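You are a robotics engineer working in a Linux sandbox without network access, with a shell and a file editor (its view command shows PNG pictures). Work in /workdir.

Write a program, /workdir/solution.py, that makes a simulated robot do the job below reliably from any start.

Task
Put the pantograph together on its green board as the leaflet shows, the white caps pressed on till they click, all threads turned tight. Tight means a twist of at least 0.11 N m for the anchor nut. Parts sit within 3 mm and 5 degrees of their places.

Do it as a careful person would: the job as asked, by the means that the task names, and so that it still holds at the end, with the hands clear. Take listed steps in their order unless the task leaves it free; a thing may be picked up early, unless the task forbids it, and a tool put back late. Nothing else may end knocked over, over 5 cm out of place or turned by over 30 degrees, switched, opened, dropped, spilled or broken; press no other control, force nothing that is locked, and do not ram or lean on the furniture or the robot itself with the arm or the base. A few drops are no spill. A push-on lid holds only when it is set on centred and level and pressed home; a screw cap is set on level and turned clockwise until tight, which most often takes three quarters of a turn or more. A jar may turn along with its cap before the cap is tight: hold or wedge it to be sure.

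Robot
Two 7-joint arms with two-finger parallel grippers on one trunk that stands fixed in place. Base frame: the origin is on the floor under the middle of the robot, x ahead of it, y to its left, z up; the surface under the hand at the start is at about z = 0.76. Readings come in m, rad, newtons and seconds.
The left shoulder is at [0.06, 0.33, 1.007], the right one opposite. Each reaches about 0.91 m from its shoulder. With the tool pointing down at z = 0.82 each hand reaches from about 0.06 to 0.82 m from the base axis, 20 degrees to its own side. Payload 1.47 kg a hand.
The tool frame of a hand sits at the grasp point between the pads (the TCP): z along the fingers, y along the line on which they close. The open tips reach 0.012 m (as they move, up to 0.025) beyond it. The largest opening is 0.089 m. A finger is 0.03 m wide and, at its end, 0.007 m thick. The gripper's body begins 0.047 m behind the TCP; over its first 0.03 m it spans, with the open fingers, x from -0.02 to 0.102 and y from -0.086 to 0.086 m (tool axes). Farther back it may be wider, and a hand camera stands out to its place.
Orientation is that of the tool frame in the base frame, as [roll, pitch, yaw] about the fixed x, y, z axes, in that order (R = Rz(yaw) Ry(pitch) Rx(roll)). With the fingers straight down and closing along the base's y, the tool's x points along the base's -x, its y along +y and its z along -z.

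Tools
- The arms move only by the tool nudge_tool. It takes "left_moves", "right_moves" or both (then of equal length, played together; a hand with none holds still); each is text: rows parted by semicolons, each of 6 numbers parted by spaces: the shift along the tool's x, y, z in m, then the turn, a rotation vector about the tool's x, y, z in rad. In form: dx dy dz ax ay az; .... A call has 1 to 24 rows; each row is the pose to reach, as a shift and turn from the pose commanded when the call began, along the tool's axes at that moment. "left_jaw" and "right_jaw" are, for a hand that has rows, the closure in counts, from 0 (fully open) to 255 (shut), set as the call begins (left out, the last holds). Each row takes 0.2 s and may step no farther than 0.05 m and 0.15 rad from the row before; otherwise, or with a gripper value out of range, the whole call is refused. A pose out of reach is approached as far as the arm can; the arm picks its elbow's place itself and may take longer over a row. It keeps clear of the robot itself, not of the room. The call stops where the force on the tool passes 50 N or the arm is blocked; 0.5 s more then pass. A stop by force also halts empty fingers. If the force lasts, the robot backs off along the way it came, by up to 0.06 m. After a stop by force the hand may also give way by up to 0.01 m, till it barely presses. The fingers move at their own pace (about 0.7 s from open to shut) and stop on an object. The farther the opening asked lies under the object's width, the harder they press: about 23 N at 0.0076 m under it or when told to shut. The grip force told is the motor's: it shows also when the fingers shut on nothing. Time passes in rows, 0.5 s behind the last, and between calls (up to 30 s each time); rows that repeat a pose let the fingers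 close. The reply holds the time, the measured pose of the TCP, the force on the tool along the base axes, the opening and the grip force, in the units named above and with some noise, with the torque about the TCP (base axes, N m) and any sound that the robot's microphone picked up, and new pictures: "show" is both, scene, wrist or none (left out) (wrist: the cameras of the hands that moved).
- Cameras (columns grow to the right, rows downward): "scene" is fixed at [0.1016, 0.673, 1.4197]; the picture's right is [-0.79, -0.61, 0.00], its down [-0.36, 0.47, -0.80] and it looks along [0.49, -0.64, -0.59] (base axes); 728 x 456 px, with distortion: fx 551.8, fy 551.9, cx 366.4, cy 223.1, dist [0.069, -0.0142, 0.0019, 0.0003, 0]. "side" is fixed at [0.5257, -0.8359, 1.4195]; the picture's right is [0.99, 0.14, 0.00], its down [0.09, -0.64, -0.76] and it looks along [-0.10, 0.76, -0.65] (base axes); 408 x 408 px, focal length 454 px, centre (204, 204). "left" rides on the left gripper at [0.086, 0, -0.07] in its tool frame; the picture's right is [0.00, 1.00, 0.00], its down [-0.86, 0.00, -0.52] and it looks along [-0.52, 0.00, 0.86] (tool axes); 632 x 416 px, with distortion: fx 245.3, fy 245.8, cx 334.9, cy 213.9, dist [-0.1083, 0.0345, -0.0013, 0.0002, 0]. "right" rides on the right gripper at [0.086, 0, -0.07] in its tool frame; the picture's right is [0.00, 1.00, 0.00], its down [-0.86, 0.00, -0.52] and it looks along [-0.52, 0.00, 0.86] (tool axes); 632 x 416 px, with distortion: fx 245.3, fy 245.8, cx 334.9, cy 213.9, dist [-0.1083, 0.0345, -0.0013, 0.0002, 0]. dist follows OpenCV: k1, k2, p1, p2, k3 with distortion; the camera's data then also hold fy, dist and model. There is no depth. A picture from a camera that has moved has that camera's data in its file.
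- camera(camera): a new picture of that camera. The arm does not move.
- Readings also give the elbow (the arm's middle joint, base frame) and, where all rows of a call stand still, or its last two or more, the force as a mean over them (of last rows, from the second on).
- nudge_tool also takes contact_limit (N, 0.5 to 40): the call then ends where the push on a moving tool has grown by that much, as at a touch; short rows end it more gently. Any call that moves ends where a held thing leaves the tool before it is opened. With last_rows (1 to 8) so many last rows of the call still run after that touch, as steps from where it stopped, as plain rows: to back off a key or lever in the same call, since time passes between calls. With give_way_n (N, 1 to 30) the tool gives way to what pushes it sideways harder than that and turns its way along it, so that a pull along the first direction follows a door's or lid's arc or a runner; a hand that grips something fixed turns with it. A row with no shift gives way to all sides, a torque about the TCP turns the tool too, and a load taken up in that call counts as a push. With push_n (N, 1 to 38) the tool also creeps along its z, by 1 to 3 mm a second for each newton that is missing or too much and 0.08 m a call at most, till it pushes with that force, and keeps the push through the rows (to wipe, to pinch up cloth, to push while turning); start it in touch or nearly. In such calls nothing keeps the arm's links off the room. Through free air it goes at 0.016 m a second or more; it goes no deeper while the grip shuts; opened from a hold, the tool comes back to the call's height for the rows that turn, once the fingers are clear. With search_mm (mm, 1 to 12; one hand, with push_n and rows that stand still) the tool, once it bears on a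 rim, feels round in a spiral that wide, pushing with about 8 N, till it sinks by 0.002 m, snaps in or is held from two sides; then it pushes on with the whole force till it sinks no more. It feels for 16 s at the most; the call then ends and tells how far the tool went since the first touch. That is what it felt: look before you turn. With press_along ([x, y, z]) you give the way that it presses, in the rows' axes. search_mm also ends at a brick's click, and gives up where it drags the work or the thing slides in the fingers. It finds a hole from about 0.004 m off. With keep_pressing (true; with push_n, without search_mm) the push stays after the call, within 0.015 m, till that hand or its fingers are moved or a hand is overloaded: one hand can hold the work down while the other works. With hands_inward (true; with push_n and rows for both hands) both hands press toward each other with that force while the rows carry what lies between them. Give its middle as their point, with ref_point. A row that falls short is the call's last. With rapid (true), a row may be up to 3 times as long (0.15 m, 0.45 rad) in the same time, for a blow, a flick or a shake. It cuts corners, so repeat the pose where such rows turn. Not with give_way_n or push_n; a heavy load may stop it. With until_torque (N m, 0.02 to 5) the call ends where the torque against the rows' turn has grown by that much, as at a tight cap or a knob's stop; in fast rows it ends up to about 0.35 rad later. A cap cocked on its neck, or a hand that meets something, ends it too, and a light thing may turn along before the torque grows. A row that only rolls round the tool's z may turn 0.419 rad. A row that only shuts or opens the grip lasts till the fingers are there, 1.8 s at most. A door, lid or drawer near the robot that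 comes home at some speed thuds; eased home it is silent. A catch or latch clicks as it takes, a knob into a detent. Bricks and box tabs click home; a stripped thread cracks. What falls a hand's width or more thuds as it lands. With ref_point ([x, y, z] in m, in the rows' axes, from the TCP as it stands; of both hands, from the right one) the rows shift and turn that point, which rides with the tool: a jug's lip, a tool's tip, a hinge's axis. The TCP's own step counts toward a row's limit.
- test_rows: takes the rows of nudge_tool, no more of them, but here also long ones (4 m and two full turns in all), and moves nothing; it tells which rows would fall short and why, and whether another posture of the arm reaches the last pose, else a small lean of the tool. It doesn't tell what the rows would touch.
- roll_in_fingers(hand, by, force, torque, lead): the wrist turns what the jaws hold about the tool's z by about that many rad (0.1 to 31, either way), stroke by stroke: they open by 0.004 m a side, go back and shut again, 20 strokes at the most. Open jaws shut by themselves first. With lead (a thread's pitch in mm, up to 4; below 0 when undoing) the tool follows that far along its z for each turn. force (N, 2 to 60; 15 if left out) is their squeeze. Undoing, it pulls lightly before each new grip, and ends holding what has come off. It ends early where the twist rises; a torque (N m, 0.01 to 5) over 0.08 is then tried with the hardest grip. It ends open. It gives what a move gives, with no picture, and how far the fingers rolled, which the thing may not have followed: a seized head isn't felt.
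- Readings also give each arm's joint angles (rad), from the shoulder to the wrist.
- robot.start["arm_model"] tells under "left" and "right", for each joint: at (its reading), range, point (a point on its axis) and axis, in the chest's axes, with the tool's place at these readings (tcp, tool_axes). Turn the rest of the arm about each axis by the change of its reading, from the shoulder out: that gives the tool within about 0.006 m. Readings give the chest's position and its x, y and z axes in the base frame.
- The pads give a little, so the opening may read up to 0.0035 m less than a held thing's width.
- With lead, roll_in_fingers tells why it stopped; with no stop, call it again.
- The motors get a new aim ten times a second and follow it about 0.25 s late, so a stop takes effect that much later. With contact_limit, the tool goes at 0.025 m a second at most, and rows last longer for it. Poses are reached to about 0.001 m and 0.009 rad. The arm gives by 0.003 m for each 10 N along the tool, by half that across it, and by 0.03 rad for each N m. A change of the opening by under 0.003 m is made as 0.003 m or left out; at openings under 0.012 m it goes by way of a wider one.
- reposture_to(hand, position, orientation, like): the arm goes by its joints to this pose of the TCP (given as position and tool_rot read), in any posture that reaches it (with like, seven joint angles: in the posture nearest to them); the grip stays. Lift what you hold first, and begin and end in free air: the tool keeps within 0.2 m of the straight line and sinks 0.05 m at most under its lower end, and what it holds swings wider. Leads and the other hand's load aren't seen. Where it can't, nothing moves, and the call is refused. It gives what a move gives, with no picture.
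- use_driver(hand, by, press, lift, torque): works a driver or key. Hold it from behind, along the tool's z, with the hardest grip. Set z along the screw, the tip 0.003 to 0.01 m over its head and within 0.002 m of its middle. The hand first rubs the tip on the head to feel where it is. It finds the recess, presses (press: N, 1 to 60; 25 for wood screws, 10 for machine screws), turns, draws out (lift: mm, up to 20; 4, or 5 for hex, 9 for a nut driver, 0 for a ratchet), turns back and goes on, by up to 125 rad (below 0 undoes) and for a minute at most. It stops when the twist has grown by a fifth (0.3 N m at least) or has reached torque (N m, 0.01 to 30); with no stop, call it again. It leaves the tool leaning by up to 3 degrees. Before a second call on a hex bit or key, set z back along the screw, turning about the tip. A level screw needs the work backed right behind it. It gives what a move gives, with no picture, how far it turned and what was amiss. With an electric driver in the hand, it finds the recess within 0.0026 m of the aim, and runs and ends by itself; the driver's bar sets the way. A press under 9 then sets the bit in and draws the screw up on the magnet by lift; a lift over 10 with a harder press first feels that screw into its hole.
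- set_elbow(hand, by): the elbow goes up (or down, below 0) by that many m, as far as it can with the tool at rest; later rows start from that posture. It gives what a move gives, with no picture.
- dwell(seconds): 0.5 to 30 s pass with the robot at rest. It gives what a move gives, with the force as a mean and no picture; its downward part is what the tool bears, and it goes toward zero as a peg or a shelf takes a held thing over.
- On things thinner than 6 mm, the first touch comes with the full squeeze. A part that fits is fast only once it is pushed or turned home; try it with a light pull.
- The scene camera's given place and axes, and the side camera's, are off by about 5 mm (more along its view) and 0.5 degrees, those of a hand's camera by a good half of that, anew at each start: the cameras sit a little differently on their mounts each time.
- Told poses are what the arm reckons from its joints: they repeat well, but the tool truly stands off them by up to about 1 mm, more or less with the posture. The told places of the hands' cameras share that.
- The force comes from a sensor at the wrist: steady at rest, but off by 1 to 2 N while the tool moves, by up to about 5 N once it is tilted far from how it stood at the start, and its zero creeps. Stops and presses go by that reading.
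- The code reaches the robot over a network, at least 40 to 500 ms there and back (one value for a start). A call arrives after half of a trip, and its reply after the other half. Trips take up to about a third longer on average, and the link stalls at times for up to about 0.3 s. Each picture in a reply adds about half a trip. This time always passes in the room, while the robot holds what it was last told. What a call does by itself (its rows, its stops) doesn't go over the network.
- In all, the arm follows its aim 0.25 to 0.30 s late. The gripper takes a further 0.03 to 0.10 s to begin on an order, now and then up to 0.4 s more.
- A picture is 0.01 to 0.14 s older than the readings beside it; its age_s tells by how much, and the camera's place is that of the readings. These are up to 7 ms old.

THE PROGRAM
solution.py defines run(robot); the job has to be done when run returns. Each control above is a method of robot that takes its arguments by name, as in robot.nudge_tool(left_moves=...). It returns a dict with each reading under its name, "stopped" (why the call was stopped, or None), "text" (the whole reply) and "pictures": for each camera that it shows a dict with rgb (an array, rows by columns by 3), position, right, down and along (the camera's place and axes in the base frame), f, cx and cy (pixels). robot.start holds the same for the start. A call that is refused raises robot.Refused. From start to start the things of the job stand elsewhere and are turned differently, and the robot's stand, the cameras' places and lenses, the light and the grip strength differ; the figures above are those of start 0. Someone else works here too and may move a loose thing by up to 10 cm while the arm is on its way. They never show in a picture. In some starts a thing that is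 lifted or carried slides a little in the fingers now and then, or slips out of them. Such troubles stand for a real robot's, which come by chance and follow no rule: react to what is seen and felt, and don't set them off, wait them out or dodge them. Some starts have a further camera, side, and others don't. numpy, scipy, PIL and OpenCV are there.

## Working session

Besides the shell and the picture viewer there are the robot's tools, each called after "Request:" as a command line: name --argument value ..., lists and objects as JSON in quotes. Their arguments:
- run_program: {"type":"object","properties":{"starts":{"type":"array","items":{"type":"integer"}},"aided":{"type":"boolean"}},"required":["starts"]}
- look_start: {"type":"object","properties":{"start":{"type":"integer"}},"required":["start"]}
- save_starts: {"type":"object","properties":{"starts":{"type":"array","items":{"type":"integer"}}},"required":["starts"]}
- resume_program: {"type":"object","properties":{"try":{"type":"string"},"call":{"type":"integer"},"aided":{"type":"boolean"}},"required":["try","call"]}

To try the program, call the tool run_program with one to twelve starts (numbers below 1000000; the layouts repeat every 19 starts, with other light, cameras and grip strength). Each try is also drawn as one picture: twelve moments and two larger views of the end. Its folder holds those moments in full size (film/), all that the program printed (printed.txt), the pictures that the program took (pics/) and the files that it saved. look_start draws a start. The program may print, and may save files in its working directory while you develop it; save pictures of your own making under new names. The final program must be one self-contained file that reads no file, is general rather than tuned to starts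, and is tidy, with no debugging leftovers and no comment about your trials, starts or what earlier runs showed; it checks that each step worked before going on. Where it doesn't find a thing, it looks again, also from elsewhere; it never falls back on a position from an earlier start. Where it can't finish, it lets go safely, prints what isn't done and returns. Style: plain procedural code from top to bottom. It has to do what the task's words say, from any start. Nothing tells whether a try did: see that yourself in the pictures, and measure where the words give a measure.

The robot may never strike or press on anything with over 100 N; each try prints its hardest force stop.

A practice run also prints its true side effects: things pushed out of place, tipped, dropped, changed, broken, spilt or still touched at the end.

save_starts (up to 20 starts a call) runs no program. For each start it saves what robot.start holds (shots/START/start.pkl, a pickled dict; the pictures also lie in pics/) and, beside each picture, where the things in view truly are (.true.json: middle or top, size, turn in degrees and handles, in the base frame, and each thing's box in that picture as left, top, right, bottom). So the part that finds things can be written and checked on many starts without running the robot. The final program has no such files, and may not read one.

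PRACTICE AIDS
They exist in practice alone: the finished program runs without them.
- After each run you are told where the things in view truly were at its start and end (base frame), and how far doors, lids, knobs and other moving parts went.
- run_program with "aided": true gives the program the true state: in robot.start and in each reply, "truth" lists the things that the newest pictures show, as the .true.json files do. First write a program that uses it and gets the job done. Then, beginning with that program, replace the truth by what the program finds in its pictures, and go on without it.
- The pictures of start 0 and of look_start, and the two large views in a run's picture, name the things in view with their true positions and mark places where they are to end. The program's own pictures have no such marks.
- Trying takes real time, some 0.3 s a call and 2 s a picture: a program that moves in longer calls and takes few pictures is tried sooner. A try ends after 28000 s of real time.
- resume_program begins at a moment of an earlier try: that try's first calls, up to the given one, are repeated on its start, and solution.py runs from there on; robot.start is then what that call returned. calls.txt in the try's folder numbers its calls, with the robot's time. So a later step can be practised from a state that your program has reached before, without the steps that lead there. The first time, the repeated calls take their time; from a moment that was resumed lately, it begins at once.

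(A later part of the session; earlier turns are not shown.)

```bash
cd /workdir; tail -30 runs/031_start74/notes.txt | cut -c1-250; cat src/20_camera.py src/25_colour.py src/30_board.py src/50_parts.py
```

```text
   board 0.84 0.08 [-0.8 -0.2 0.0] [-0.4 1.0 -2.1] #129 c208
   in hand [0.1 0.0 0.1] [0.0 5.7 -0.0] 0.75 #129 c208
   board 0.84 0.06 [0.1 0.1 -0.0] [-0.4 -0.1 -0.2] #130 c209
   in hand [0.1 0.0 0.1] [0.0 5.8 -0.0] 0.75 #130 c209
   touch [-0.3 0.2 1.3] [0.0 -0.3 0.4] #130 c210
   pressed 24 [1.7 0.8 -1.8] 1 #130 c211
   board 0.80 0.04 [0.4 -0.3 -0.1] [1.9 -3.3 -3.6] #133 c216
check cap top [[0.4 0.3 0.4] [0.4 0.3 0.4]] 1.55 0.79 0.84 #133 c216
  ends cap [0.28 -0.28] #136 c219
inspect cap 1.20 [0.588 -0.345 0.773] 0.30 [0.13 0.13 0.13] #136 c219
   level -0.33 #136 c219
PLAN cap right right 0.28 [0.0 0.0 19.5] 0.00 30.00 0.00 741.50 #136 c219
hover cap [0.4 -0.5 -0.0] 0.80 #137 c220
gripped cap [-1.6 0.0 0.5] 0.48 17.50 27.6 #138 c222
   board 0.84 0.05 [0.4 0.6 0.1] [-1.6 2.7 2.6] #139 c224
   in hand [0.1 0.0 0.1] [0.0 6.5 -0.0] 0.81 #139 c224
   board 0.84 0.03 [-0.1 -0.1 0.1] [0.8 0.1 -0.1] #140 c225
   in hand [0.1 0.0 0.1] [0.0 6.2 -0.0] 0.77 #140 c225
   touch [-0.7 0.3 1.2] [-0.2 0.1 0.8] #140 c226
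   pressed 24 [1.1 0.6 -1.8] 1 #140 c227
   board 0.84 0.04 [-0.1 0.5 0.2] [-0.4 -2.8 -1.4] #143 c232
check cap right [[0.3 -0.3 0.3] [0.3 -0.3 0.3]] 1.33 0.77 0.80 #143 c232
  ends cap [0.27 -0.26] #146 c236
inspect cap 1.06 [0.412 -0.238 0.773] 0.17 [0.13 0.13 0.13] #146 c236
   level -0.25 #146 c236
PLAN cap tracer right 0.28 [0.0 0.0 19.5] 0.00 45.00 0.00 797.50 #146 c236
hover cap [-2.0 4.9 0.0] 0.17 #147 c237
!! cap tracer: a cap has moved #147 c237
survey board 0.89 [0.516 -0.026 0.772] #163 c255
  blobs grey 12 0 [1.18 1.05 0.81 0.53 0.52 0.46] #163 c255
# ---------------------------------------------------------------- pictures

def finger_boxes(width):
    """Boxes round the fingers and their links, in the tool frame."""
    half, tip = width / 2, tip_reach(width)
    right = [((-0.015, 0.015), (half, half + 0.007), (tip - 0.04, tip)),
             ((-0.009, 0.009), (half, half + 0.012), (tip - 0.04, tip - 0.004)),
             ((-0.017, 0.017), (half - 0.002, half + 0.022), (tip - 0.065, tip - 0.033)),
             ((-0.017, 0.017), (0.012, half * 0.6 + 0.06), (-0.08, tip - 0.05))]
    return right + [(x, (-y[1], -y[0]), z) for x, y, z in right]


def make_view(picture, hand=None, width=FULL_OPENING):
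    """A picture with its camera; for a hand's camera also the tool's pose and the fingers' mask."""
    rgb = picture["rgb"].astype(np.float32)
    view = {"hand": hand, "rgb": cv2.GaussianBlur(rgb, (0, 0), 0.7),
            "focal": np.array([picture["f"], picture.get("fy", picture["f"])]),
            "centre": np.array([picture["cx"], picture["cy"]]),
            "dist": np.array(picture.get("dist", np.zeros(5)), float),
            "told": (np.array(picture["position"], float),
                     nearest_turn(np.array([picture[k] for k in ("right", "down", "along")], float))),
            "width": width}
    view["place"], view["axes"] = view["told"]
    view["clear"] = np.ones(rgb.shape[:2], np.uint8)
    if hand:
        view["tool_axes"] = view["axes"].T @ CAMERA_AXES
        view["tool"] = view["place"] - view["tool_axes"] @ CAMERA_AT
        apply_mount(view)
    return view


def apply_mount(view):
    """Correct a hand's camera by the measured error of its mount."""
    mount, (place, axes) = STATE["mount"][view["hand"]], view["told"]
    view["place"], view["axes"] = place + mount[:3] @ axes, turn(-mount[3:]) @ axes
    view["clear"] = np.ones_like(view["clear"])
    for box in finger_boxes(view["width"]) + [((-0.03, 0.037), (-0.06, 0.06), (-0.075, -0.047))]:
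        corners = box_corners(box)
        edges = np.linspace(corners[:, None], corners[None], 5).reshape(-1, 3)
        pixels, ahead = project(view, view["tool"] + edges @ view["tool_axes"].T)
        cv2.fillConvexPoly(view["clear"], cv2.convexHull(pixels[ahead].round().astype(np.int32)), 0)
    view["clear"] = cv2.erode(view["clear"], np.ones((3, 3), np.uint8))


def project(view, points):
    """Pixels of points, and which of the points lie in the lens's field."""
    local = (points - view["place"]) @ view["axes"].T
    depth = np.maximum(local[..., 2], 1e-3)
    x, y = np.clip(local[..., 0] / depth, -3, 3), np.clip(local[..., 1] / depth, -3, 3)
    k1, k2, p1, p2, k3 = view["dist"]
    r2 = x * x + y * y
    gain = 1 + r2 * (k1 + r2 * (k2 + r2 * k3))
    pixels = np.stack([x * gain + 2 * p1 * x * y + p2 * (r2 + 2 * x * x),
                       y * gain + 2 * p2 * x * y + p1 * (r2 + 2 * y * y)], -1)
    return pixels * view["focal"] + view["centre"], (local[..., 2] > 0.01) & (r2 < 4)


def sample(image, pixels, method=cv2.INTER_LINEAR):
    """The image's values at any array of pixels; zero outside."""
    count = pixels.size // 2
    grid = np.zeros((-(-max(count, 1) // 1024) * 1024, 2), np.float32)
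    grid[:count] = pixels.reshape(-1, 2)
    values = cv2.remap(image, grid.reshape(-1, 1024, 2), None, method)
    return values.reshape(-1, *image.shape[2:])[:count].reshape(*pixels.shape[:-1], *image.shape[2:])


def seen_at(view, image, points):
    """The image's values at points of the room, and which points the camera has in sight."""
    pixels, ahead = project(view, points)
    return sample(image, pixels), ahead & (sample(view["clear"], pixels, cv2.INTER_NEAREST) > 0)


def plane_grid(middle, half, z, cell):
    xs, ys = (np.arange(m - h, m + h, cell) for m, h in zip(middle[:2], np.broadcast_to(half, 2)))
    return np.stack([*np.meshgrid(xs, ys, indexing="ij"), np.full((len(xs), len(ys)), z)], -1)


def across_contour(view, points, tangents, outwards, reach):
    """Search lines across a contour, in half-pixel steps. Returns their pixels, the direction
    in the room that they follow, the size of a pixel there, and which lines are in sight."""
    normals = unit(cross(tangents, points - view["place"]))
    normals *= np.where(dot(normals, outwards) < 0, -1, 1)[..., None]
    pixels, ahead = project(view, points)
    step = project(view, points + normals * 0.1 * MM)[0] - pixels
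    size = 0.1 * MM / (length(step) + 1e-9)
    lines = pixels[..., None, :] + unit(step)[..., None, :] * np.arange(-reach, reach + 0.1, 0.5)[:, None]
    middle = 2 * reach
    clear = sample(view["clear"], lines[..., [middle - 4, middle, middle + 4], :], cv2.INTER_NEAREST)
    return lines, normals, size, ahead & clear.all(-1)


def peak(scores):
    """Where each row of scores is highest, in pixels from its middle, and how high."""
    index = scores[..., 1:-1].argmax(-1)[..., None] + 1
    before, top, after = (np.take_along_axis(scores, index + k, -1)[..., 0] for k in (-1, 0, 1))
    fine = np.clip(0.5 * (before - after) / np.minimum(before - 2 * top + after, -1e-6), -1, 1)
    return (index[..., 0] + fine - (scores.shape[-1] - 1) / 2) / 2, top


def find_edges(view, contour, reach):
    """Match a contour to the picture. Each of its points names the colour step it shows, from
    inside to outside. Returns points, normals, offsets along them, pixel sizes and which count."""
    points, tangents, outwards, colours = contour
    lines, normals, size, in_sight = across_contour(view, points, tangents, outwards, reach + 1)
    values = np.einsum("nkc,nc->nk", sample(view["rgb"], lines, cv2.INTER_CUBIC), colours)
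    offset, strength = peak(values[:, 2:] - values[:, :-2])
    keep = in_sight & (size < 1.6 * MM)
    found = (strength > 3) & (np.abs(offset) < reach)
    return points[keep], normals[keep], (offset * size)[keep], size[keep], found[keep]


def circle_contour(centre, radius, colour, count=28):
    out = flat(np.linspace(0, 2 * np.pi, count, endpoint=False))
    return centre + radius * out, cross(UP, out), out, np.tile(colour, (count, 1))


def line_contour(a, b, out, colour, count):
    points = np.linspace(a, b, count)
    return points, *(np.tile(v, (count, 1)) for v in (unit(b - a), out, colour))


def join(contours):
    return tuple(np.concatenate(column) for column in zip(*contours))


def only(contour, keep):
    return tuple(column[keep] for column in contour)


def placed(contour, origin, axes):
    points, tangents, outwards, colours = contour
    return origin + points @ axes.T, tangents @ axes.T, outwards @ axes.T, colours


def last_view(hand):
    return make_view(STATE["reply"]["pictures"][hand], hand, opening(hand))


def look(hand):
    """Come to rest and take a picture with this hand's camera."""
    hold_still(hand, 3, show="wrist")
    return last_view(hand)


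# ---------------------------------------------------------------- colours

# Ranges of log(red / green), log(blue / green), log(blue / red) and log(green), each taken
# against the colour of the board, so that the light and the camera's cast drop out.
ANY = (-9, 9)
PALETTE = {"mat": ((-0.15, 0.22), (0.12, 0.6), (0.04, 9), ANY),
           "board": ((-0.2, 0.15), (-0.25, 0.1), ANY, ANY),
           "grey": ((0.15, 0.48), (-0.08, 0.35), (-0.42, 0.03), ANY),
           "black": ((0.15, 0.48), (-0.08, 0.35), (-0.42, 0.03), (-9, 0.2)),
           "white": ((0.15, 0.48), (-0.08, 0.35), (-0.42, 0.05), (0.05, 9)),
           "red": ((0.62, 9), (-0.15, 0.4), ANY, ANY),
           "yellow": ((0.28, 0.68), (-9, -0.33), ANY, ANY),
           "lattice": ((0.72, 9), (-9, -0.3), ANY, ANY),
           "wood": ((0.42, 0.68), (-0.55, -0.1), ANY, ANY)}
COLOUR_OF = {"foot": "black", "tracer": "red", "cap": "white", "ring": "white", "nut": "yellow",
             "holder": "yellow", "long": "wood", "short": "wood"}


def colour_map(view, colour):
    """How well each pixel of a hand camera's view has that colour, from 0 to 1."""
    if colour not in view:
        red, green, blue = cv2.split(np.log(view["rgb"] + 6) - STATE["tint"][view["hand"]])
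        inside = [np.minimum(value - low, high - value) * sharpness for value, (low, high), sharpness
                  in zip((red - green, blue - green, blue - red, green), PALETTE[colour], (14, 14, 14, 5))]
        view[colour] = np.clip(np.min(inside, 0) + 0.5, 0, 1)
    return view[colour]


def colour_votes(views, colour, points):
    """The mean of a colour at points of the room, over the views that have them in sight."""
    total, count = 0.0, 0.3
    for view in views:
        value, in_sight = seen_at(view, colour_map(view, colour), points)
        total, count = total + value * in_sight, count + in_sight
    return (total / count).astype(np.float32)


def measure_tint(views):
    grid = board_point(plane_grid([0, 0], BOARD_HALF - 0.01, 0, 5 * MM))
    colours = [rgb[in_sight] for rgb, in_sight in (seen_at(view, view["rgb"], grid) for view in views)]
    STATE["tint"][views[0]["hand"]] = np.log(np.percentile(np.concatenate(colours), 60, axis=0) + 6).astype(np.float32)


# ---------------------------------------------------------------- the board

BRIGHTER = np.ones(3) / np.sqrt(3)
# A step from the board to the cloth that neither shade on the board nor the cloth's pattern shows.
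TO_CLOTH = np.array([0.88, -0.41, -0.23])


def greenness(rgb):
    logs = np.log(rgb + 8)
    return ((logs[..., 1] - logs[..., 0] > 0.17) & (logs[..., 1] - logs[..., 2] > 0.06)
            & (logs[..., 1] - logs[..., 2] < 0.55)).astype(np.float32)


def board_point(local):
    origin, axes = STATE["board"]
    return origin + np.asarray(local) @ axes.T


def on_board(points):
    origin, axes = STATE["board"]
    return (np.asarray(points) - origin) @ axes


def local_seat(step):
    """The pose, in the board's frame, of the part that this step fits."""
    _, spots, height = STEPS[step]
    first, last = SPOTS[spots[0]], SPOTS[spots[-1]]
    return (first + last) / 2 + UP * height * MM, turn(UP * bearing(last - first))


def seat(step):
    origin, axes = local_seat(step)
    return board_point(origin), STATE["board"][1] @ axes


def board_contour(view):
    """The edges of the board, its posts, its empty recesses and its arms that face this camera."""
    eye, done, parts = on_board(view["place"]), STATE["done"], []
    for axis in (0, 1):
        for side in (-1, 1):
            out, along = np.eye(3)[axis] * side, np.eye(3)[1 - axis] * (BOARD_HALF[1 - axis] - 3 * MM)
            middle = out * BOARD_HALF[axis] - UP * BOARD_THICK * (eye @ out > BOARD_HALF[axis])
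            parts.append(line_contour(middle - along, middle + along, out, TO_CLOTH, 50))
    if "arm 1" not in done:
        parts.append(circle_contour(SPOTS["anchor"] + UP * ANCHOR_HEIGHT, POST_RADIUS, [-0.8, -0.5, 0.2]))
    if "arm 3" not in done:
        parts.append(circle_contour(SPOTS["boss"] + UP * BOSS_HEIGHT, POST_RADIUS, -BRIGHTER))
    for name in RECESSES:
        if f"foot {name}" not in done:
            rim = circle_contour(SPOTS[name], RECESS_RADIUS, BRIGHTER, 40)
            parts.append(only(rim, dot(unit(rim[0] - eye), rim[2]) > 0.12))
    for step in done:
        if STEPS[step][0] in ARM_HOLES:
            origin, axes = local_seat(step)
            edges = placed(arm_contour(STEPS[step][0], (eye - origin) @ axes), origin, axes)
            nearest = np.min([length((edges[0] - spot)[:, :2]) for spot in SPOTS.values()], 0)
            parts.append(only(edges, nearest > 13 * MM))
    return placed(join(parts), *STATE["board"])


def best_rectangle(evidence, cell, half, rim):
    """Where a rectangle best covers the evidence, with none on a rim round it: score, cell and yaw."""
    size = np.arange(-int((length(half) + rim) / cell), int((length(half) + rim) / cell) + 1) * cell
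    around = np.stack(np.meshgrid(size, size, [0], indexing="ij"), -1)[:, :, 0]
    best = (-np.inf, None, None)
    for yaw in np.arange(-np.pi / 2, np.pi / 2, 0.04):
        beyond = (np.abs(around @ turn(UP * yaw))[..., :2] - half).max(-1)
        inside, outside = beyond < 0, (beyond >= 0) & (beyond < rim)
        mask = (inside / inside.sum() - 0.7 * outside / outside.sum()).astype(np.float32)
        scores = cv2.filter2D(evidence, -1, mask, borderType=cv2.BORDER_CONSTANT)
        index = np.unravel_index(scores.argmax(), scores.shape)
        best = max(best, (scores[index], index, yaw), key=lambda entry: entry[0])
    return best


def spot_board(views):
    """A rough pose of the board, from the green that the views show on its plane."""
    grid = plane_grid([0.58, 0.0], [0.42, 0.6], TABLE_Z + BOARD_THICK, 4 * MM)
    total, count = 0.0, 0.3
    for view in views:
        green, in_sight = seen_at(view, greenness(view["rgb"]), grid)
        total, count = total + green * in_sight, count + in_sight
    evidence = ((total - 0.4 * (count - 0.3)) / count).astype(np.float32)
    score, index, yaw = best_rectangle(evidence, 4 * MM, BOARD_HALF, 0.02)
    if score < 0.15:
        raise Setback("the board is not in sight")
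    STATE["board"] = grid[index], turn(UP * yaw)


def orient_board(views):
    """Of the two ways round, take the one with the white boss and the brass post in place."""
    origin, axes = STATE["board"]
    disc = circle_contour(np.zeros(3), 7 * MM, BRIGHTER)[0]
    scores = []
    for way in (axes, axes @ turn(UP * np.pi)):
        green = [np.zeros(1)]
        for name, height in (("anchor", ANCHOR_HEIGHT), ("boss", BOSS_HEIGHT)):
            for view in views:
                rgb, in_sight = seen_at(view, view["rgb"], origin + (SPOTS[name] + UP * height + disc) @ way.T)
                green.append(greenness(rgb)[in_sight] - 0.5)
        scores.append((np.concatenate(green).sum(), way))
    STATE["board"] = origin, min(scores, key=lambda entry: entry[0])[1]


def fit_board(views, reaches=(5, 3, 2), mount=False):
    """Refine the board's pose on its edges and, if asked, the mount of the views' camera too.
    Returns the share of edges found and how well the worst direction is pinned down."""
    hand = views[0]["hand"]
    loose = 1e-6 if not mount else 1.0
    spread = np.array([0.02, 0.02, 1e-6 if mount else 0.5 * MM, 0.0015, 0.0015, 0.1,
                       *[0.01 * loose] * 3, *[0.01 * loose] * 3])
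    for reach in reaches:
        origin, axes = STATE["board"]
        rows, wanted, weights, expected = [], [], [], 0
        for view in views:
            points, normals, offsets, size, found = find_edges(view, board_contour(view), reach)
            own = -np.c_[normals @ view["axes"].T, cross(points - view["place"], normals) @ view["axes"].T]
            rows.append(np.c_[normals, cross(points - origin, normals), own * mount][found])
            wanted.append(offsets[found])
            weights.append(1 / (0.6 * size[found]))
            expected += len(found)
        drift = np.r_[0, 0, origin[2] - TABLE_Z - BOARD_THICK, swing(UP, axes[:, 2])[:2], np.zeros(7)]
        step, met, normal = robust_step(np.concatenate(rows), np.concatenate(wanted), np.concatenate(weights),
                                        np.diag(1 / spread), -drift / spread, 0.35 * reach)
        STATE["board"] = origin + step[:3], turn(step[3:6]) @ axes
        if mount:
            STATE["mount"][hand] = STATE["mount"][hand] + step[6:]
            for view in views:
                apply_mount(view)
    doubt = np.sqrt(np.diag(np.linalg.inv(normal)))
    return met.sum() / max(expected, 60), max(doubt[0], doubt[1], 0.1 * doubt[5])


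# ---------------------------------------------------------------- the shapes of the small parts

# Each is a stack of cylinders (from, to, radius) up its axis, from the middle of the widest one.
SHAPES = {kind: np.array(stack) * MM for kind, stack in {
    "foot": [(-7, 7, 11), (7, 25, 2.4)],
    "tracer": [(-7, 7, 11), (7, 25, 2.4)],
    "cap": [(-6.5, 6.5, 9)],
    "nut": [(-3.5, 3.5, 11), (-8.5, -3.5, 6)],
    "ring": [(-5.5, 5.5, 13)],
    "holder": [(-8, 8, 7), (-19, -8, 2.4), (-22.5, -19, 1.8), (-25, -22.5, 0.6), (8, 23, 2.8)]}.items()}
BORES = {"cap": [(-6.5 * MM, 2.4 * MM)], "nut": [(-8.5 * MM, 2.2 * MM), (3.5 * MM, 2.2 * MM)],
         "ring": [(-5.5 * MM, 2.7 * MM), (5.5 * MM, 2.7 * MM)]}
ARM_HOLES = {"long": np.linspace(-103.1, 103.1, 7) * MM, "short": np.linspace(-51.55, 51.55, 3) * MM}
ARM_HALF = {"long": np.array([113.1, 8, 2.5]) * MM, "short": np.array([61.55, 8, 2.5]) * MM}


def ray_hits(shape, points, rays, nearest):
    """Whether rays, in a part's own frame, pass through it beyond that distance."""
    a = rays[..., 0] ** 2 + rays[..., 1] ** 2 + 1e-12
    b = points[..., 0] * rays[..., 0] + points[..., 1] * rays[..., 1]
    c = points[..., 0] ** 2 + points[..., 1] ** 2
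    climb = np.where(np.abs(rays[..., 2]) < 1e-9, 1e-9, rays[..., 2])
    hit = False
    for low, high, radius in shape:
        root = np.sqrt(np.maximum(b * b - a * (c - radius ** 2), 0))
        ends = (low - points[..., 2]) / climb, (high - points[..., 2]) / climb
        enter = np.maximum(np.maximum((-b - root) / a, np.minimum(*ends)), nearest)
        hit = hit | (np.minimum((-b + root) / a, np.maximum(*ends)) > enter)
    return hit


def part_contour(kind, base, axis, eye, spacing=1.5 * MM):
    """The edges of a part seen from the eye, for one pose or an array of poses.
    Returns points, tangents, outward directions, which are in sight and which are outline."""
    shape = SHAPES[kind]
    along = dot(eye - base, axis)[..., None]
    towards = eye - base - along * axis
    across = length(towards)[..., None]
    frame = np.stack([unit(towards), cross(axis, unit(towards)), axis], -2)
    zero = 0 * across
    rims = [(z, radius, side) for low, high, radius in shape for z, side in ((low, -1), (high, 1))
            if not any(z in other[:2] and other[2] > radius for other in shape)]
    pieces = []
    for z, radius, side in rims + [(z, radius, 0) for z, radius in BORES.get(kind, [])]:
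        count = int(2 * np.pi * radius / spacing / 2) * 2 + 2
        out = flat(zero + (np.arange(count) + 0.5) * 2 * np.pi / count)
        pieces.append((radius * out + UP * z, cross(UP, out), out + UP * side))
    for low, high, radius in shape:
        heights = np.arange(low + spacing / 2, high, spacing)
        for side in (-1, 1):
            out = flat(side * np.arccos(np.minimum(radius / (across + 1e-9), 1)) + 0 * heights)
            pieces.append((radius * out + UP * heights[:, None], UP + 0 * out, out))
    points, tangents, outwards = (np.concatenate(column, -2) for column in zip(*pieces))
    rays = unit(np.stack([across, zero, along], -1) - points)
    normals = unit(cross(tangents, rays))
    normals *= np.where(dot(normals, outwards) < 0, -1, 1)[..., None]
    visible = ~ray_hits(shape, points + 0.02 * MM * outwards, rays, 0.2 * MM)
    outline = visible & ~ray_hits(shape, points + 0.7 * MM * normals, rays, -1.0)
    return base[..., None, :] + points @ frame, tangents @ frame, normals @ frame, visible, outline


def find_any_edges(view, points, tangents, outwards, reach):
    """Like find_edges, for edges whose colours aren't known; the nearer of two equal ones wins."""
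    lines, normals, size, in_sight = across_contour(view, points, tangents, outwards, reach + 1)
    values = np.maximum(sample(view["rgb"], lines, cv2.INTER_CUBIC), 1)
    steps, light_steps = (length(v[:, 2:] - v[:, :-2]) for v in (values, values ** 1.9))
    away = np.linspace(-1, 1, steps.shape[1])
    summit = light_steps >= ndimage.maximum_filter1d(light_steps, 3, axis=1)
    index = (np.sqrt(steps) * summit * (1 - 0.6 * away ** 2))[:, 1:-1].argmax(1) + 1
    offset, _ = peak(light_steps * (np.abs(np.arange(steps.shape[1]) - index[:, None]) <= 1))
    strength = steps[np.arange(len(index)), index]
    trust = np.clip(strength / 12, 0, 1) * (strength > 3) * (np.abs(offset) < reach)
    return points[in_sight], normals[in_sight], (offset * size)[in_sight], size[in_sight], trust[in_sight]


def arm_contour(kind, eye):
    """The outline and the holes of a wooden arm, in its own frame like the eye."""
    half, parts = ARM_HALF[kind], []
    for run, first, second in ((0, 1, 2), (1, 2, 0), (2, 0, 1)):
        along = np.eye(3)[run] * (half[run] - 1.5 * MM)
        for a, b in product((-1, 1), repeat=2):
            out = a * np.eye(3)[first] + b * np.eye(3)[second]
            if (a * eye[first] > half[first]) != (b * eye[second] > half[second]):
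                parts.append(line_contour(out * half - along, out * half + along, out, [-0.8, 0.25, 0.35],
                                          (32, 8, 2)[run]))
    for x in ARM_HOLES[kind]:
        hole = np.array([x, 0, half[2] * np.sign(eye[2])])
        if abs(unit(eye - hole)[2]) > 0.25:
            parts.append(circle_contour(hole, 2.75 * MM, [0.75, 0.65, 0], 14))
    return join(parts)


def edges_of(kind, pose, view, reach, floor=0.0):
    """A part's edges matched to a view, but for those that are sunk under the floor."""
    origin, axes = pose
    if kind in ARM_HOLES:
        return find_edges(view, placed(arm_contour(kind, (view["place"] - origin) @ axes), *pose), reach)
    points, tangents, outwards, visible, _ = part_contour(kind, origin, axes[:, 2], view["place"], MM)
    visible &= points[:, 2] > floor
    return find_any_edges(view, points[visible], tangents[visible], outwards[visible], reach)


def fit_pose(kind, pose, views, spread, frame=np.eye(3), reaches=(4, 3, 2, 2), floor=0.0):
    """Refine a part's pose on its edges. The spread tells how far it may be off, along and about
    the frame's axes; a seventh unknown takes up the blur that swells or shrinks an outline.
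    Returns the pose and the share of its edges that are in place."""
    origin, axes = pose
    prior = np.eye(7)
    prior[:6, :6] = np.kron(np.eye(2), frame.T)
    prior /= np.r_[spread, 0.3 * MM][:, None]
    for reach in reaches:
        points, normals, offsets, size, trust = join(edges_of(kind, (origin, axes), view, reach, floor)
                                                     for view in views)
        drift = np.r_[origin - pose[0], turn_of(axes @ pose[1].T), 0]
        rows, weights = np.c_[normals, cross(points - origin, normals), np.ones(len(size))], trust / (0.8 * size)
        step, _, _ = robust_step(rows, offsets, weights, prior, -prior @ drift, 0.5 * reach)
        origin, axes = origin + step[:3], turn(step[3:6]) @ axes
    in_place = trust / (1 + ((offsets - rows @ step) / size) ** 2)
    return (origin, axes), in_place.sum() / max(len(trust), 30)
```

```bash
cd /workdir; cat src/55_find.py src/60_relief.py
```

```text
# ---------------------------------------------------------------- finding the parts

def disc(radius):
    """A round kernel; the radius is in cells."""
    size = np.arange(-int(radius), int(radius) + 1)
    return (np.hypot(size[:, None], size) <= radius).astype(np.float32)


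def upright(axis):
    """The frame whose z is this axis."""
    return turn(swing(UP, axis))


def tilt_of(pose):
    return np.arccos(np.clip(pose[1][2, 2], -1, 1))


def depth_below(kind, axes):
    """How far the lowest point of a small part with this axis lies under its middle."""
    rise = axes[..., 2]
    return np.max([radius * np.sqrt(np.maximum(1 - rise ** 2, 0)) - end * rise
                   for low, high, radius in SHAPES[kind] for end in (low, high)], 0)


def body_colour(kind):
    """Black and white both glint and shade, so outlines go by their common grey."""
    return "grey" if COLOUR_OF[kind] in ("black", "white") else COLOUR_OF[kind]


def spot_blobs(views, colour, middle, half):
    """Middles of round patches of a colour on the table that the views agree on, the clearest first."""
    cell = 1.5 * MM
    inner = disc(6.5 * MM / cell)
    rim = disc(21 * MM / cell) - np.pad(disc(15.5 * MM / cell), 4)
    grids = np.array([plane_grid(middle, half, TABLE_Z + z * MM, cell) for z in (7, 12, 17, 22)])
    votes = colour_votes(views, colour, grids)
    filled, around = (np.array([cv2.filter2D(layer, -1, kernel / kernel.sum()) for layer in votes])
                      for kernel in (inner, rim))
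    ground = sum(colour_votes(views, name, grids[0]) for name in ("mat", "board", "yellow", "lattice"))
    scores = (filled - 0.7 * around) * (filled > 0.55) * (cv2.filter2D(ground, -1, rim / rim.sum()) > 0.4)
    tops = (scores >= ndimage.maximum_filter(scores, (7, 13, 13))) & (scores > (0.42 if colour == "yellow" else 0.55))
    blobs = []
    for point in grids[tops][np.argsort(-scores[tops])]:
        if all(length((point - other)[:2]) > 14 * MM for other in blobs):
            blobs.append(point)
    return blobs


def edge_maps(view):
    """For eight directions, how strong an edge that runs that way is near each pixel, from 0 to 1."""
    if "edges" not in view:
        gx, gy = (cv2.Sobel(view["rgb"], -1, k, 1 - k, scale=0.125) for k in (1, 0))
        xx, xy, yy = dot(gx, gx), dot(gx, gy), dot(gy, gy)
        size = np.sqrt(xx + yy)
        across = [(xx * s * s - 2 * xy * s * c + yy * c * c) / (size ** 2 + 1e-3) for c, s, _ in flat(np.arange(8) * np.pi / 8)]
        view["edges"] = np.array([cv2.GaussianBlur(share ** 2 * size / (size + 5), (0, 0), 0.8) for share in across], np.float32)
    return view["edges"]


def inner_points(kind):
    """Points inside a small part with the colour that each shows and its weight."""
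    low, high, radius = SHAPES[kind][0]
    rim = flat(np.arange(8) * np.pi / 4) * (radius - 2 * MM)
    pieces = [(np.r_[rim + UP * (low + 2 * MM), rim + UP * (high - 2 * MM)], body_colour(kind), 0.5)]
    return pieces + [(UP * np.linspace(start + 2 * MM, end - 2 * MM, 4)[:, None], "grey", 0.2)
                     for start, end, thickness in SHAPES[kind] if 2 * MM < thickness < 3 * MM]


@lru_cache
def frames_all_round(count):
    """The upright frame, and so many more with their z spread evenly over all directions."""
    index = np.arange(count) + 0.5
    rise = 1 - 2 * index / max(count, 1)
    axes = flat(index * 2.39996) * np.sqrt(1 - rise ** 2)[:, None] + UP * rise[:, None]
    return np.array([upright(axis) for axis in (UP, *axes)])


def resting_poses(kind, middle, views, count):
    """The likeliest distinct poses of a small part resting on the ground near a middle; the first is upright."""
    frames = frames_all_round(300 * (count > 1))
    axes = frames[:, :, 2]
    origins = middle * [1, 1, 0] + UP * (LEVELS[1] + depth_below(kind, axes))[:, None]
    shifts = np.array([plane_grid([0, 0], 7.5 * MM, z - LEVELS[1], 1.5 * MM) for z in LEVELS]).reshape(-1, 3)
    scores = np.zeros((len(axes), len(shifts)))
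    for view in views:
        height, width = view["clear"].shape
        steps = project(view, origins[0] + shifts)[0] - project(view, origins[0])[0]
        steps = steps.round().astype(int) @ [1, width]

        def gather(maps, points, layers, weights):
            pixels = project(view, points)[0].round().astype(int)
            weights = weights * seen_at(view, view["clear"], points)[1] / weights.sum(1, keepdims=True)
            cells = (layers * height * width + pixels @ [1, width])[..., None] + steps
            return np.einsum("aps,ap->as", maps.take(cells, mode="clip") - 0.35, weights.astype(np.float32))

        points, tangents, _, visible, _ = part_contour(kind, origins, axes, view["place"], 4 * MM)
        run = project(view, points + tangents * MM)[0] - project(view, points)[0]
        scores += gather(edge_maps(view), points, np.round(bearing(run) * 8 / np.pi).astype(int) % 8, visible)
        for points, colour, weight in inner_points(kind):
            points = origins[:, None] + points @ frames.transpose(0, 2, 1)
            scores += weight * gather(colour_map(view, colour), points, 0, np.ones(points.shape[:2]))
    poses = []
    for _ in range(count):
        way = scores.max(1).argmax() if poses else 0
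        poses.append((origins[way] + shifts[scores[way].argmax()], frames[way]))
        scores[axes @ axes[way] > 0.97] = -np.inf
    return poses


def likeness(kind, pose, edges, views):
    """How surely a small part lies in this pose: its edges are in place, its colour fills its
    outline and ends there, and it rests on something."""
    origin, axes = pose
    fill = spill = 0.0
    for view in views:
        points, _, outwards, _, outline = part_contour(kind, origin, axes[:, 2], view["place"], 2 * MM)
        body = outline & (length(cross(points - origin, axes[:, 2])) > 5 * MM)
        points, outwards = points[body], outwards[body]
        inside = np.r_[points - 2.5 * MM * outwards, (points + origin) / 2]
        fill += np.mean(np.multiply(*seen_at(view, colour_map(view, COLOUR_OF[kind]), inside)))
        spill += np.mean(seen_at(view, colour_map(view, body_colour(kind)), points + 3 * MM * outwards)[0])
    gap = np.abs(origin[2] - depth_below(kind, axes[:, 2]) - LEVELS).min()
    return edges + 0.5 * (fill - spill) / (len(views) + 0.5) - min(0.15, 0.03 * max(0, gap / MM - 1.5))


def settle(kind, middle, views, count):
    """The pose of a small part of this kind near this middle that fits the views best, and how well."""
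    fits = [fit_pose(kind, pose, views, [3 * MM] * 3 + [0.2] * 3, reaches=(3, 3, 2, 2))
            for pose in resting_poses(kind, middle, views, count)]
    return max(((pose, likeness(kind, pose, edges, views)) for pose, edges in fits), key=lambda fit: fit[1])


def settle_arm(kind, pose, views):
    """The pose of an arm near this one, flat or on its edge, that fits the views best, and how well."""
    axes = turn(UP * bearing(pose[1][:, 0])) @ turn([0, -np.arcsin(pose[1][2, 0]), 0])
    return max((fit_pose(kind, (pose[0], axes @ turn([roll, 0, 0])), views, [5 * MM] * 3 + [0.1, 0.1, 0.1],
                         reaches=(6, 5, 4, 3, 2, 2)) for roll in (0, np.pi / 2)), key=lambda fit: fit[1])


def covers(kind, pose, points, margin):
    """Whether points lie over or under an arm."""
    return (np.abs((points - pose[0]) @ turn(UP * bearing(pose[1][:, 0]))) < ARM_HALF[kind] + margin)[..., :2].all(-1)


def spot_arms(views, middle, half):
    """The arms that lie loose round this middle, from the colour of their wood."""
    cell = 2.5 * MM
    grids = np.array([plane_grid(middle, half, TABLE_Z + z * MM, cell) for z in (10, 18, 26, 34)])
    votes = colour_votes(views, "wood", grids)
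    evidence, arms = votes.max(0), []
    for step in STATE["done"]:
        if STEPS[step][0] in ARM_HALF:
            evidence[covers(STEPS[step][0], seat(step), grids[0], 5 * MM)] = 0.15
    for kind in ["long"] * still_wanted("long") + ["short"] * still_wanted("short"):
        score, index, yaw = best_rectangle(evidence, cell, ARM_HALF[kind][:2], 6 * MM)
        pose = grids[0][index], turn(UP * yaw)
        layer = votes[:, covers(kind, pose, grids[0], 0)].sum(1).argmax()
        pose, edges = settle_arm(kind, (grids[layer][index] - UP * 2.5 * MM, pose[1]), views)
        note('  arm', kind, pose[0], score, edges)  #D
        if score > 0.25 and edges > 0.45:
            arms.append({"kind": kind, "pose": pose, "score": edges + score})
            evidence[covers(kind, pose, grids[0], 5 * MM)] = 0.15
    return arms


def boss_edges(pose, views):
    """How far the views bear out the nut's boss and bore in this pose."""
    points, _, offsets, size, trust = join(edges_of("nut", pose, view, 2) for view in views)
    fine = length(cross(points - pose[0], pose[1][:, 2])) < SHAPES["nut"][0][2] - MM
    return (trust / (1 + (offsets / size) ** 2) - 0.4)[fine].sum()


def bore_below(pose, views):
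    """How clearly the views show a cap's dark bore in the lower face of this pose, and none in the upper."""
    ring, total = flat(np.arange(12) * np.pi / 6) @ pose[1].T, 0.0
    for view, end in product(views, (-1, 1)):
        face = pose[0] + end * SHAPES["cap"][0][1] * pose[1][:, 2]
        if end * unit(view["place"] - face) @ pose[1][:, 2] > 0.25:
            inner, outer = (seen_at(view, view["rgb"], face + radius * ring)[0].mean(-1) for radius in (1.2 * MM, 5 * MM))
            total += end * (inner.mean() / (np.median(outer) + 1) - 0.9)
    return total


def blunter_on_top(pose, views):
    """The holder's upper pin ends square and its lower one in a point. This is how much more of their
    bright metal the views show at the corners of the upper end of this pose than of the lower."""
    along = np.outer([1, -1], np.arange(20.5, 22.6, 0.5) * MM)[..., None] * pose[1][:, 2]
    across = np.outer([1, -1], np.array([1.5, 2, 2.5, 3.75, 4.4, 5]) * MM).reshape(-1, 1, 1, 1)
    total = 0.0
    for view in views:
        side = unit(cross(pose[1][:, 2], pose[0] - view["place"]))
        rgb, in_sight = seen_at(view, view["rgb"], pose[0] + along + across * side)
        upper, lower = np.tile([1, 1, 1, -1, -1, -1], 2) @ rgb.min(-1).mean(-1)
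        total += (upper - lower) * in_sight.all()
    return total


def right_way_round(kind, pose, views):
    """Of a pose and the same upside down, the one that the views bear out. Only the ring has no right way."""
    ways = [pose, (pose[0], pose[1] * [1, -1, -1])]
    if kind in ("foot", "tracer"):
        return pose
    if kind == "ring":
        return max(ways, key=lambda way: way[1][2, 2])
    evidence = {"nut": boss_edges, "cap": bore_below, "holder": blunter_on_top}[kind]
    ways = [fit_pose(kind, way, views, [2 * MM] * 3 + [0.1] * 3, reaches=(3, 2, 2))[0] for way in ways]
    note('  ends', kind, [evidence(way, views) for way in ways])  #D
    return max(ways, key=lambda way: evidence(way, views))


def identify(colour, middle, views, count):
    """The small part of this colour that best explains the views near this middle, of so many poses tried."""
    views = [view for view in views if seen_at(view, view["clear"], middle[None])[1][0]]
    parts = [{"kind": None, "pose": (middle, np.eye(3)), "score": 0.0}]
    for kind in SHAPES:
        if body_colour(kind) == colour and len(views) > 1:
            pose, score = settle(kind, middle, views, count)
            parts.append({"kind": kind, "pose": pose, "score": score})
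    return max(parts, key=lambda part: part["score"])


# ---------------------------------------------------------------- what stands in the way

CELL = 2 * MM
MAP_HALF = np.array([0.36, 0.64])
MARGINS = np.array([2, 4, 8, 14]) * MM
WIDE = 0.022
OVER_PARTS = TABLE_Z + 0.04
PARKED = np.array([0.32, 0.45, 1.0])
# The palm, the camera, the box behind the palm and the wrist, in the tool frame.
HAND_BOXES = [((-0.03, 0.03), (-0.047, 0.047), (-0.12, -0.047)), ((0.06, 0.103), (-0.02, 0.02), (-0.1, -0.047)),
              ((-0.062, -0.03), (-0.03, 0.03), (-0.13, -0.085)), ((-0.05, 0.05), (-0.058, 0.058), (-0.31, -0.12))]


def cells(points):
    """The indices of points in a height map."""
    index = ((points[..., :2] - STATE["home"][:2] + MAP_HALF) / CELL).round().astype(int)
    return tuple(np.moveaxis(np.clip(index, 0, (2 * MAP_HALF / CELL).round().astype(int) - 1), -1, 0))


def grow(image, radius):
    return cv2.dilate(image.astype(np.float32), disc(radius / CELL).astype(np.uint8))


def wider_than(mask, radius):
    return grow(grow(~mask, radius) == 0, radius) > 0


def lattice(box, spacing):
    """Points all over the faces of a box."""
    sides = [np.linspace(low, high, int((high - low) / spacing) + 2) for low, high in box]
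    points = np.stack(np.meshgrid(*sides), -1).reshape(-1, 3)
    return points[(points[:, :, None] == np.array(box)).any((1, 2))]


@lru_cache
def surface(kind):
    """Points all over a part, in its own frame."""
    if kind in ARM_HALF:
        return lattice([(-half, half) for half in ARM_HALF[kind]], 1.8 * MM)
    pieces = []
    for low, high, radius in {**SHAPES, **POSTS}[kind]:
        points = lattice([(-radius, radius), (-radius, radius), (low, high)], 1.2 * MM)
        points[:, :2] *= np.minimum(1, radius / (length(points[:, :2]) + 1e-9))[:, None]
        pieces.append(points)
    return np.concatenate(pieces)


def stamp(heights, kind, pose):
    points = pose[0] + surface(kind) @ pose[1].T
    np.maximum.at(heights, cells(points), points[:, 2])


def over_board(points, margin):
    return (np.abs(on_board(points)[..., :2]) < BOARD_HALF + margin).all(-1)


def bare(view):
    return sum(colour_map(view, name) for name in ("mat", "yellow", "lattice"))


def map_ground(views):
    """Where the table, a mat or the board is in plain sight, and where things hide the table."""
    grid = plane_grid(STATE["home"], MAP_HALF - 1e-6, TABLE_Z + 3 * MM, CELL)
    ground = over_board(grid, 4 * MM)
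    for view in views:
        value, in_sight = seen_at(view, bare(view), grid)
        ground |= in_sight & (value > 0.6)
    labels = ndimage.label(ground)[0]
    ground &= (np.bincount(labels.ravel()) > 0.02 / CELL ** 2)[labels]
    # What isn't ground is floor if it lies before the table or beside it, and a thing if it lies further on.
    return ground, ndimage.minimum_filter1d(np.maximum.accumulate(ground, 0), 31, axis=1) & ~ground


def map_table(views, ground, things):
    """The heights of the table, its mats and the things on it that aren't part of the job."""
    grid = plane_grid(STATE["home"], MAP_HALF - 1e-6, TABLE_Z + 3 * MM, CELL)
    table, surfaces = ground | things, [bare(view) + colour_map(view, "board") for view in views]
    heights = np.zeros(ground.shape, np.float32)
    around = table & (grow(wider_than(things, 3 * MM), 0.04) > 0)
    for height in np.array([0, 10, 22, 36, 50]) * MM:
        points = grid[around] + UP * height
        for view, image in zip(views, surfaces):
            value, in_sight = seen_at(view, image, points)
            rays = points - view["place"]
            behind = cells(points - rays * (height / rays[:, 2:]))
            points = points[~(in_sight & ((ground[behind] & (value > 0.6)) | ~table[behind]))]
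        heights[cells(points)] = height + 0.015
    parts = np.zeros_like(heights)
    for part in STATE["loose"]:
        stamp(parts, part["kind"], part["pose"])
    foreign = (grow(parts, 5 * MM) == 0) & ~over_board(grid, 6 * MM)
    heights *= wider_than((heights > 0) & foreign, 2 * MM)
    # A wide thing may be as tall as a leaning card that hides that much of the table.
    depth = ndimage.distance_transform_edt(things) * CELL
    heights = np.maximum(heights, np.minimum(0.02 + 2.75 * depth, 0.3) * wider_than(things & foreign, WIDE))
    mats = np.zeros(ground.shape, np.uint8)
    blue = colour_votes(views, "mat", grid + UP * 3 * MM) > 0.4
    for outline in cv2.findContours(blue.astype(np.uint8), cv2.RETR_EXTERNAL, cv2.CHAIN_APPROX_SIMPLE)[0]:
        if cv2.contourArea(outline) > 0.004 / CELL ** 2:
            cv2.fillConvexPoly(mats, cv2.convexHull(outline), 1)
    return TABLE_Z + np.maximum(heights, MAT_THICK * mats).astype(np.float32)


def relief(without=None):
    """The heights of everything, and the same widened by each of the margins."""
    heights = STATE["table"].copy()
    heights[cells(board_point(plane_grid([0, 0], BOARD_HALF, 0, MM)))] = LEVELS[2]
    for name in POSTS:
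        stamp(heights, name, (board_point(SPOTS[name]), np.eye(3)))
    for step in STATE["done"]:
        stamp(heights, STEPS[step][0], seat(step))
    for kind, pose in STATE["cleats"]:
        stamp(heights, kind, pose)
    for part in STATE["loose"]:
        if part is not without:
            stamp(heights, part["kind"], part["pose"])
    return np.array([heights] + [grow(heights, margin) for margin in MARGINS])


@lru_cache
def hand_points(*widths):
    """Points on the fingers at these openings, and on the rest of the hand and the wrist."""
    boxes = [finger_boxes(width) for width in widths]
    fingers = [lattice(box, 5 * MM) for each in boxes for box in each[:3] + each[4:7]]
    body = [lattice(box, 0.02) for box in HAND_BOXES + boxes[-1][3::4]]
    return np.concatenate(fingers), np.concatenate(body)


def lift_needed(heights, places, axes, points):
    """By how much each of these tool poses has to rise for its points to be over the heights of one map or several."""
    points = places[:, None] + points @ axes.transpose(0, 2, 1)
    return (heights[(..., *cells(points))] - points[..., 2]).max(-1)


def outline(hand, width):
    """Points on the fingers and on what they hold, and points on the rest of the hand."""
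    fingers, body = hand_points(round(max(opening(hand), width or 0), 2))
    if held := STATE["held"]:
        fingers = np.r_[fingers, held["grip"][0] + surface(held["kind"])[::7] @ held["grip"][1].T]
    return fingers, body


def cross_over(hand, place, axes, width=None, **options):
    """Rise, cross over all that is in the way, and come down on a pose. What is tall stands at the
    far side of the table, so the way may bend towards the robot."""
    wide, (fingers, body) = relief()[-1], outline(hand, width)
    poses = [STATE["aim"][hand][:2]] + path_to(hand, place, axes, 0.025 if STATE["held"] else 0.035)
    places, frames = (np.array(column) for column in zip(*poses))
    bend = np.minimum(np.sin(np.linspace(0, np.pi, len(poses))) * 1.5, 1)[:, None] * [-1, 0, 0]
    ways = []
    for back in (0, 0.06, 0.12):
        way = places + back * bend
        lifts = np.maximum(lift_needed(np.maximum(wide, OVER_PARTS), way, frames, fingers),
                           lift_needed(wide, way, frames, body))
        level = (way[:, 2] + lifts).max() + 8 * MM
        ways.append((np.maximum(level - places[:, 2], 0).mean() + 0.4 * back, np.maximum(way, UP * level - [9, 9, 0])))
    way = min(ways, key=lambda entry: entry[0])[1]
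    corners = [poses[0], (way[0], frames[0]), *zip(way, frames), (way[-1], axes), poses[-1]]
    rows = [(a + (b - a) * share, frame) for (a, _), (b, frame) in zip(corners, corners[1:])
            for count in [int(length(b - a) / 0.036) + 1] for share in np.arange(1, count + 1) / count]
    return follow(hand, rows, width, **options)


def unwind(hand):
    """The shoulder and the upper arm wind up against each other as the arm moves about. They are
    turned back where the upper arm stands upright, so that the hand hardly stirs."""
    place, axes, _ = STATE["aim"][hand]
    heading = np.clip(outward(hand, place), -0.5, 0.5)
    place = shoulder(hand) + 0.45 * flat(heading) - UP * 0.05
    axes = tool_axes(heading + np.clip(wrap(bearing(cross(axes[:, 1], -UP)) - heading), -1.2, 1.2))
    lift = lift_needed(grow(relief()[-1], 0.03), place[None], axes[None], np.concatenate(outline(hand, 0)))[0]
    place = place + UP * max(lift + 0.06, 0)
    cross_over(hand, place, axes)
    joints = elbow_up(hand, place, axes)[0]
    try:
        STATE["reply"] = STATE["robot"].reposture_to(hand=hand, position=place.tolist(), like=joints.tolist(),
                                                     orientation=Rotation.from_matrix(axes).as_euler("xyz").tolist())
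    except STATE["robot"].Refused as refusal:
        print(f"The {hand} arm keeps its posture: {refusal}")
    forget_aim(hand)


def travel(hand, place, axes, width=None, **options):
    """Go to a pose from anywhere, with the other hand out of the way and the arm in a good posture."""
    make_room(hand)
    joints, far = np.abs(reading(hand, "joint angles")), length((place - STATE["aim"][hand][0])[:2]) > 0.12
    wound = joints[0] > 2.4 or (far and joints[2] > (1.05 if STATE["held"] else 0.7) and place[0] > PARKED[0])
    for _ in range(2):
        try:
            if wound:
                unwind(hand)
            return cross_over(hand, place, axes, width, **options)
        except Shortfall:
            wound = True
    STATE["shunned"].append((hand, place, axes))
    raise Setback(f"the {hand} hand could not get to a pose")


def look_from(hand, place, axes, width=None):
    travel(hand, place, axes, width, settle=3, show="wrist")
    return last_view(hand)


def parking(hand):
    return PARKED * [1, 1 if hand == "left" else -1, 1]


def park(hand):
    place = parking(hand)
    if length(tool_pose(hand)[0] - place) > 0.03:
        travel(hand, place, tool_axes(outward(hand, place)))


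def make_room(hand):
    """One hand works at a time; the other waits at its own side."""
    if STATE["working"] != hand:
        park(STATE["working"])
        STATE["working"] = hand
```

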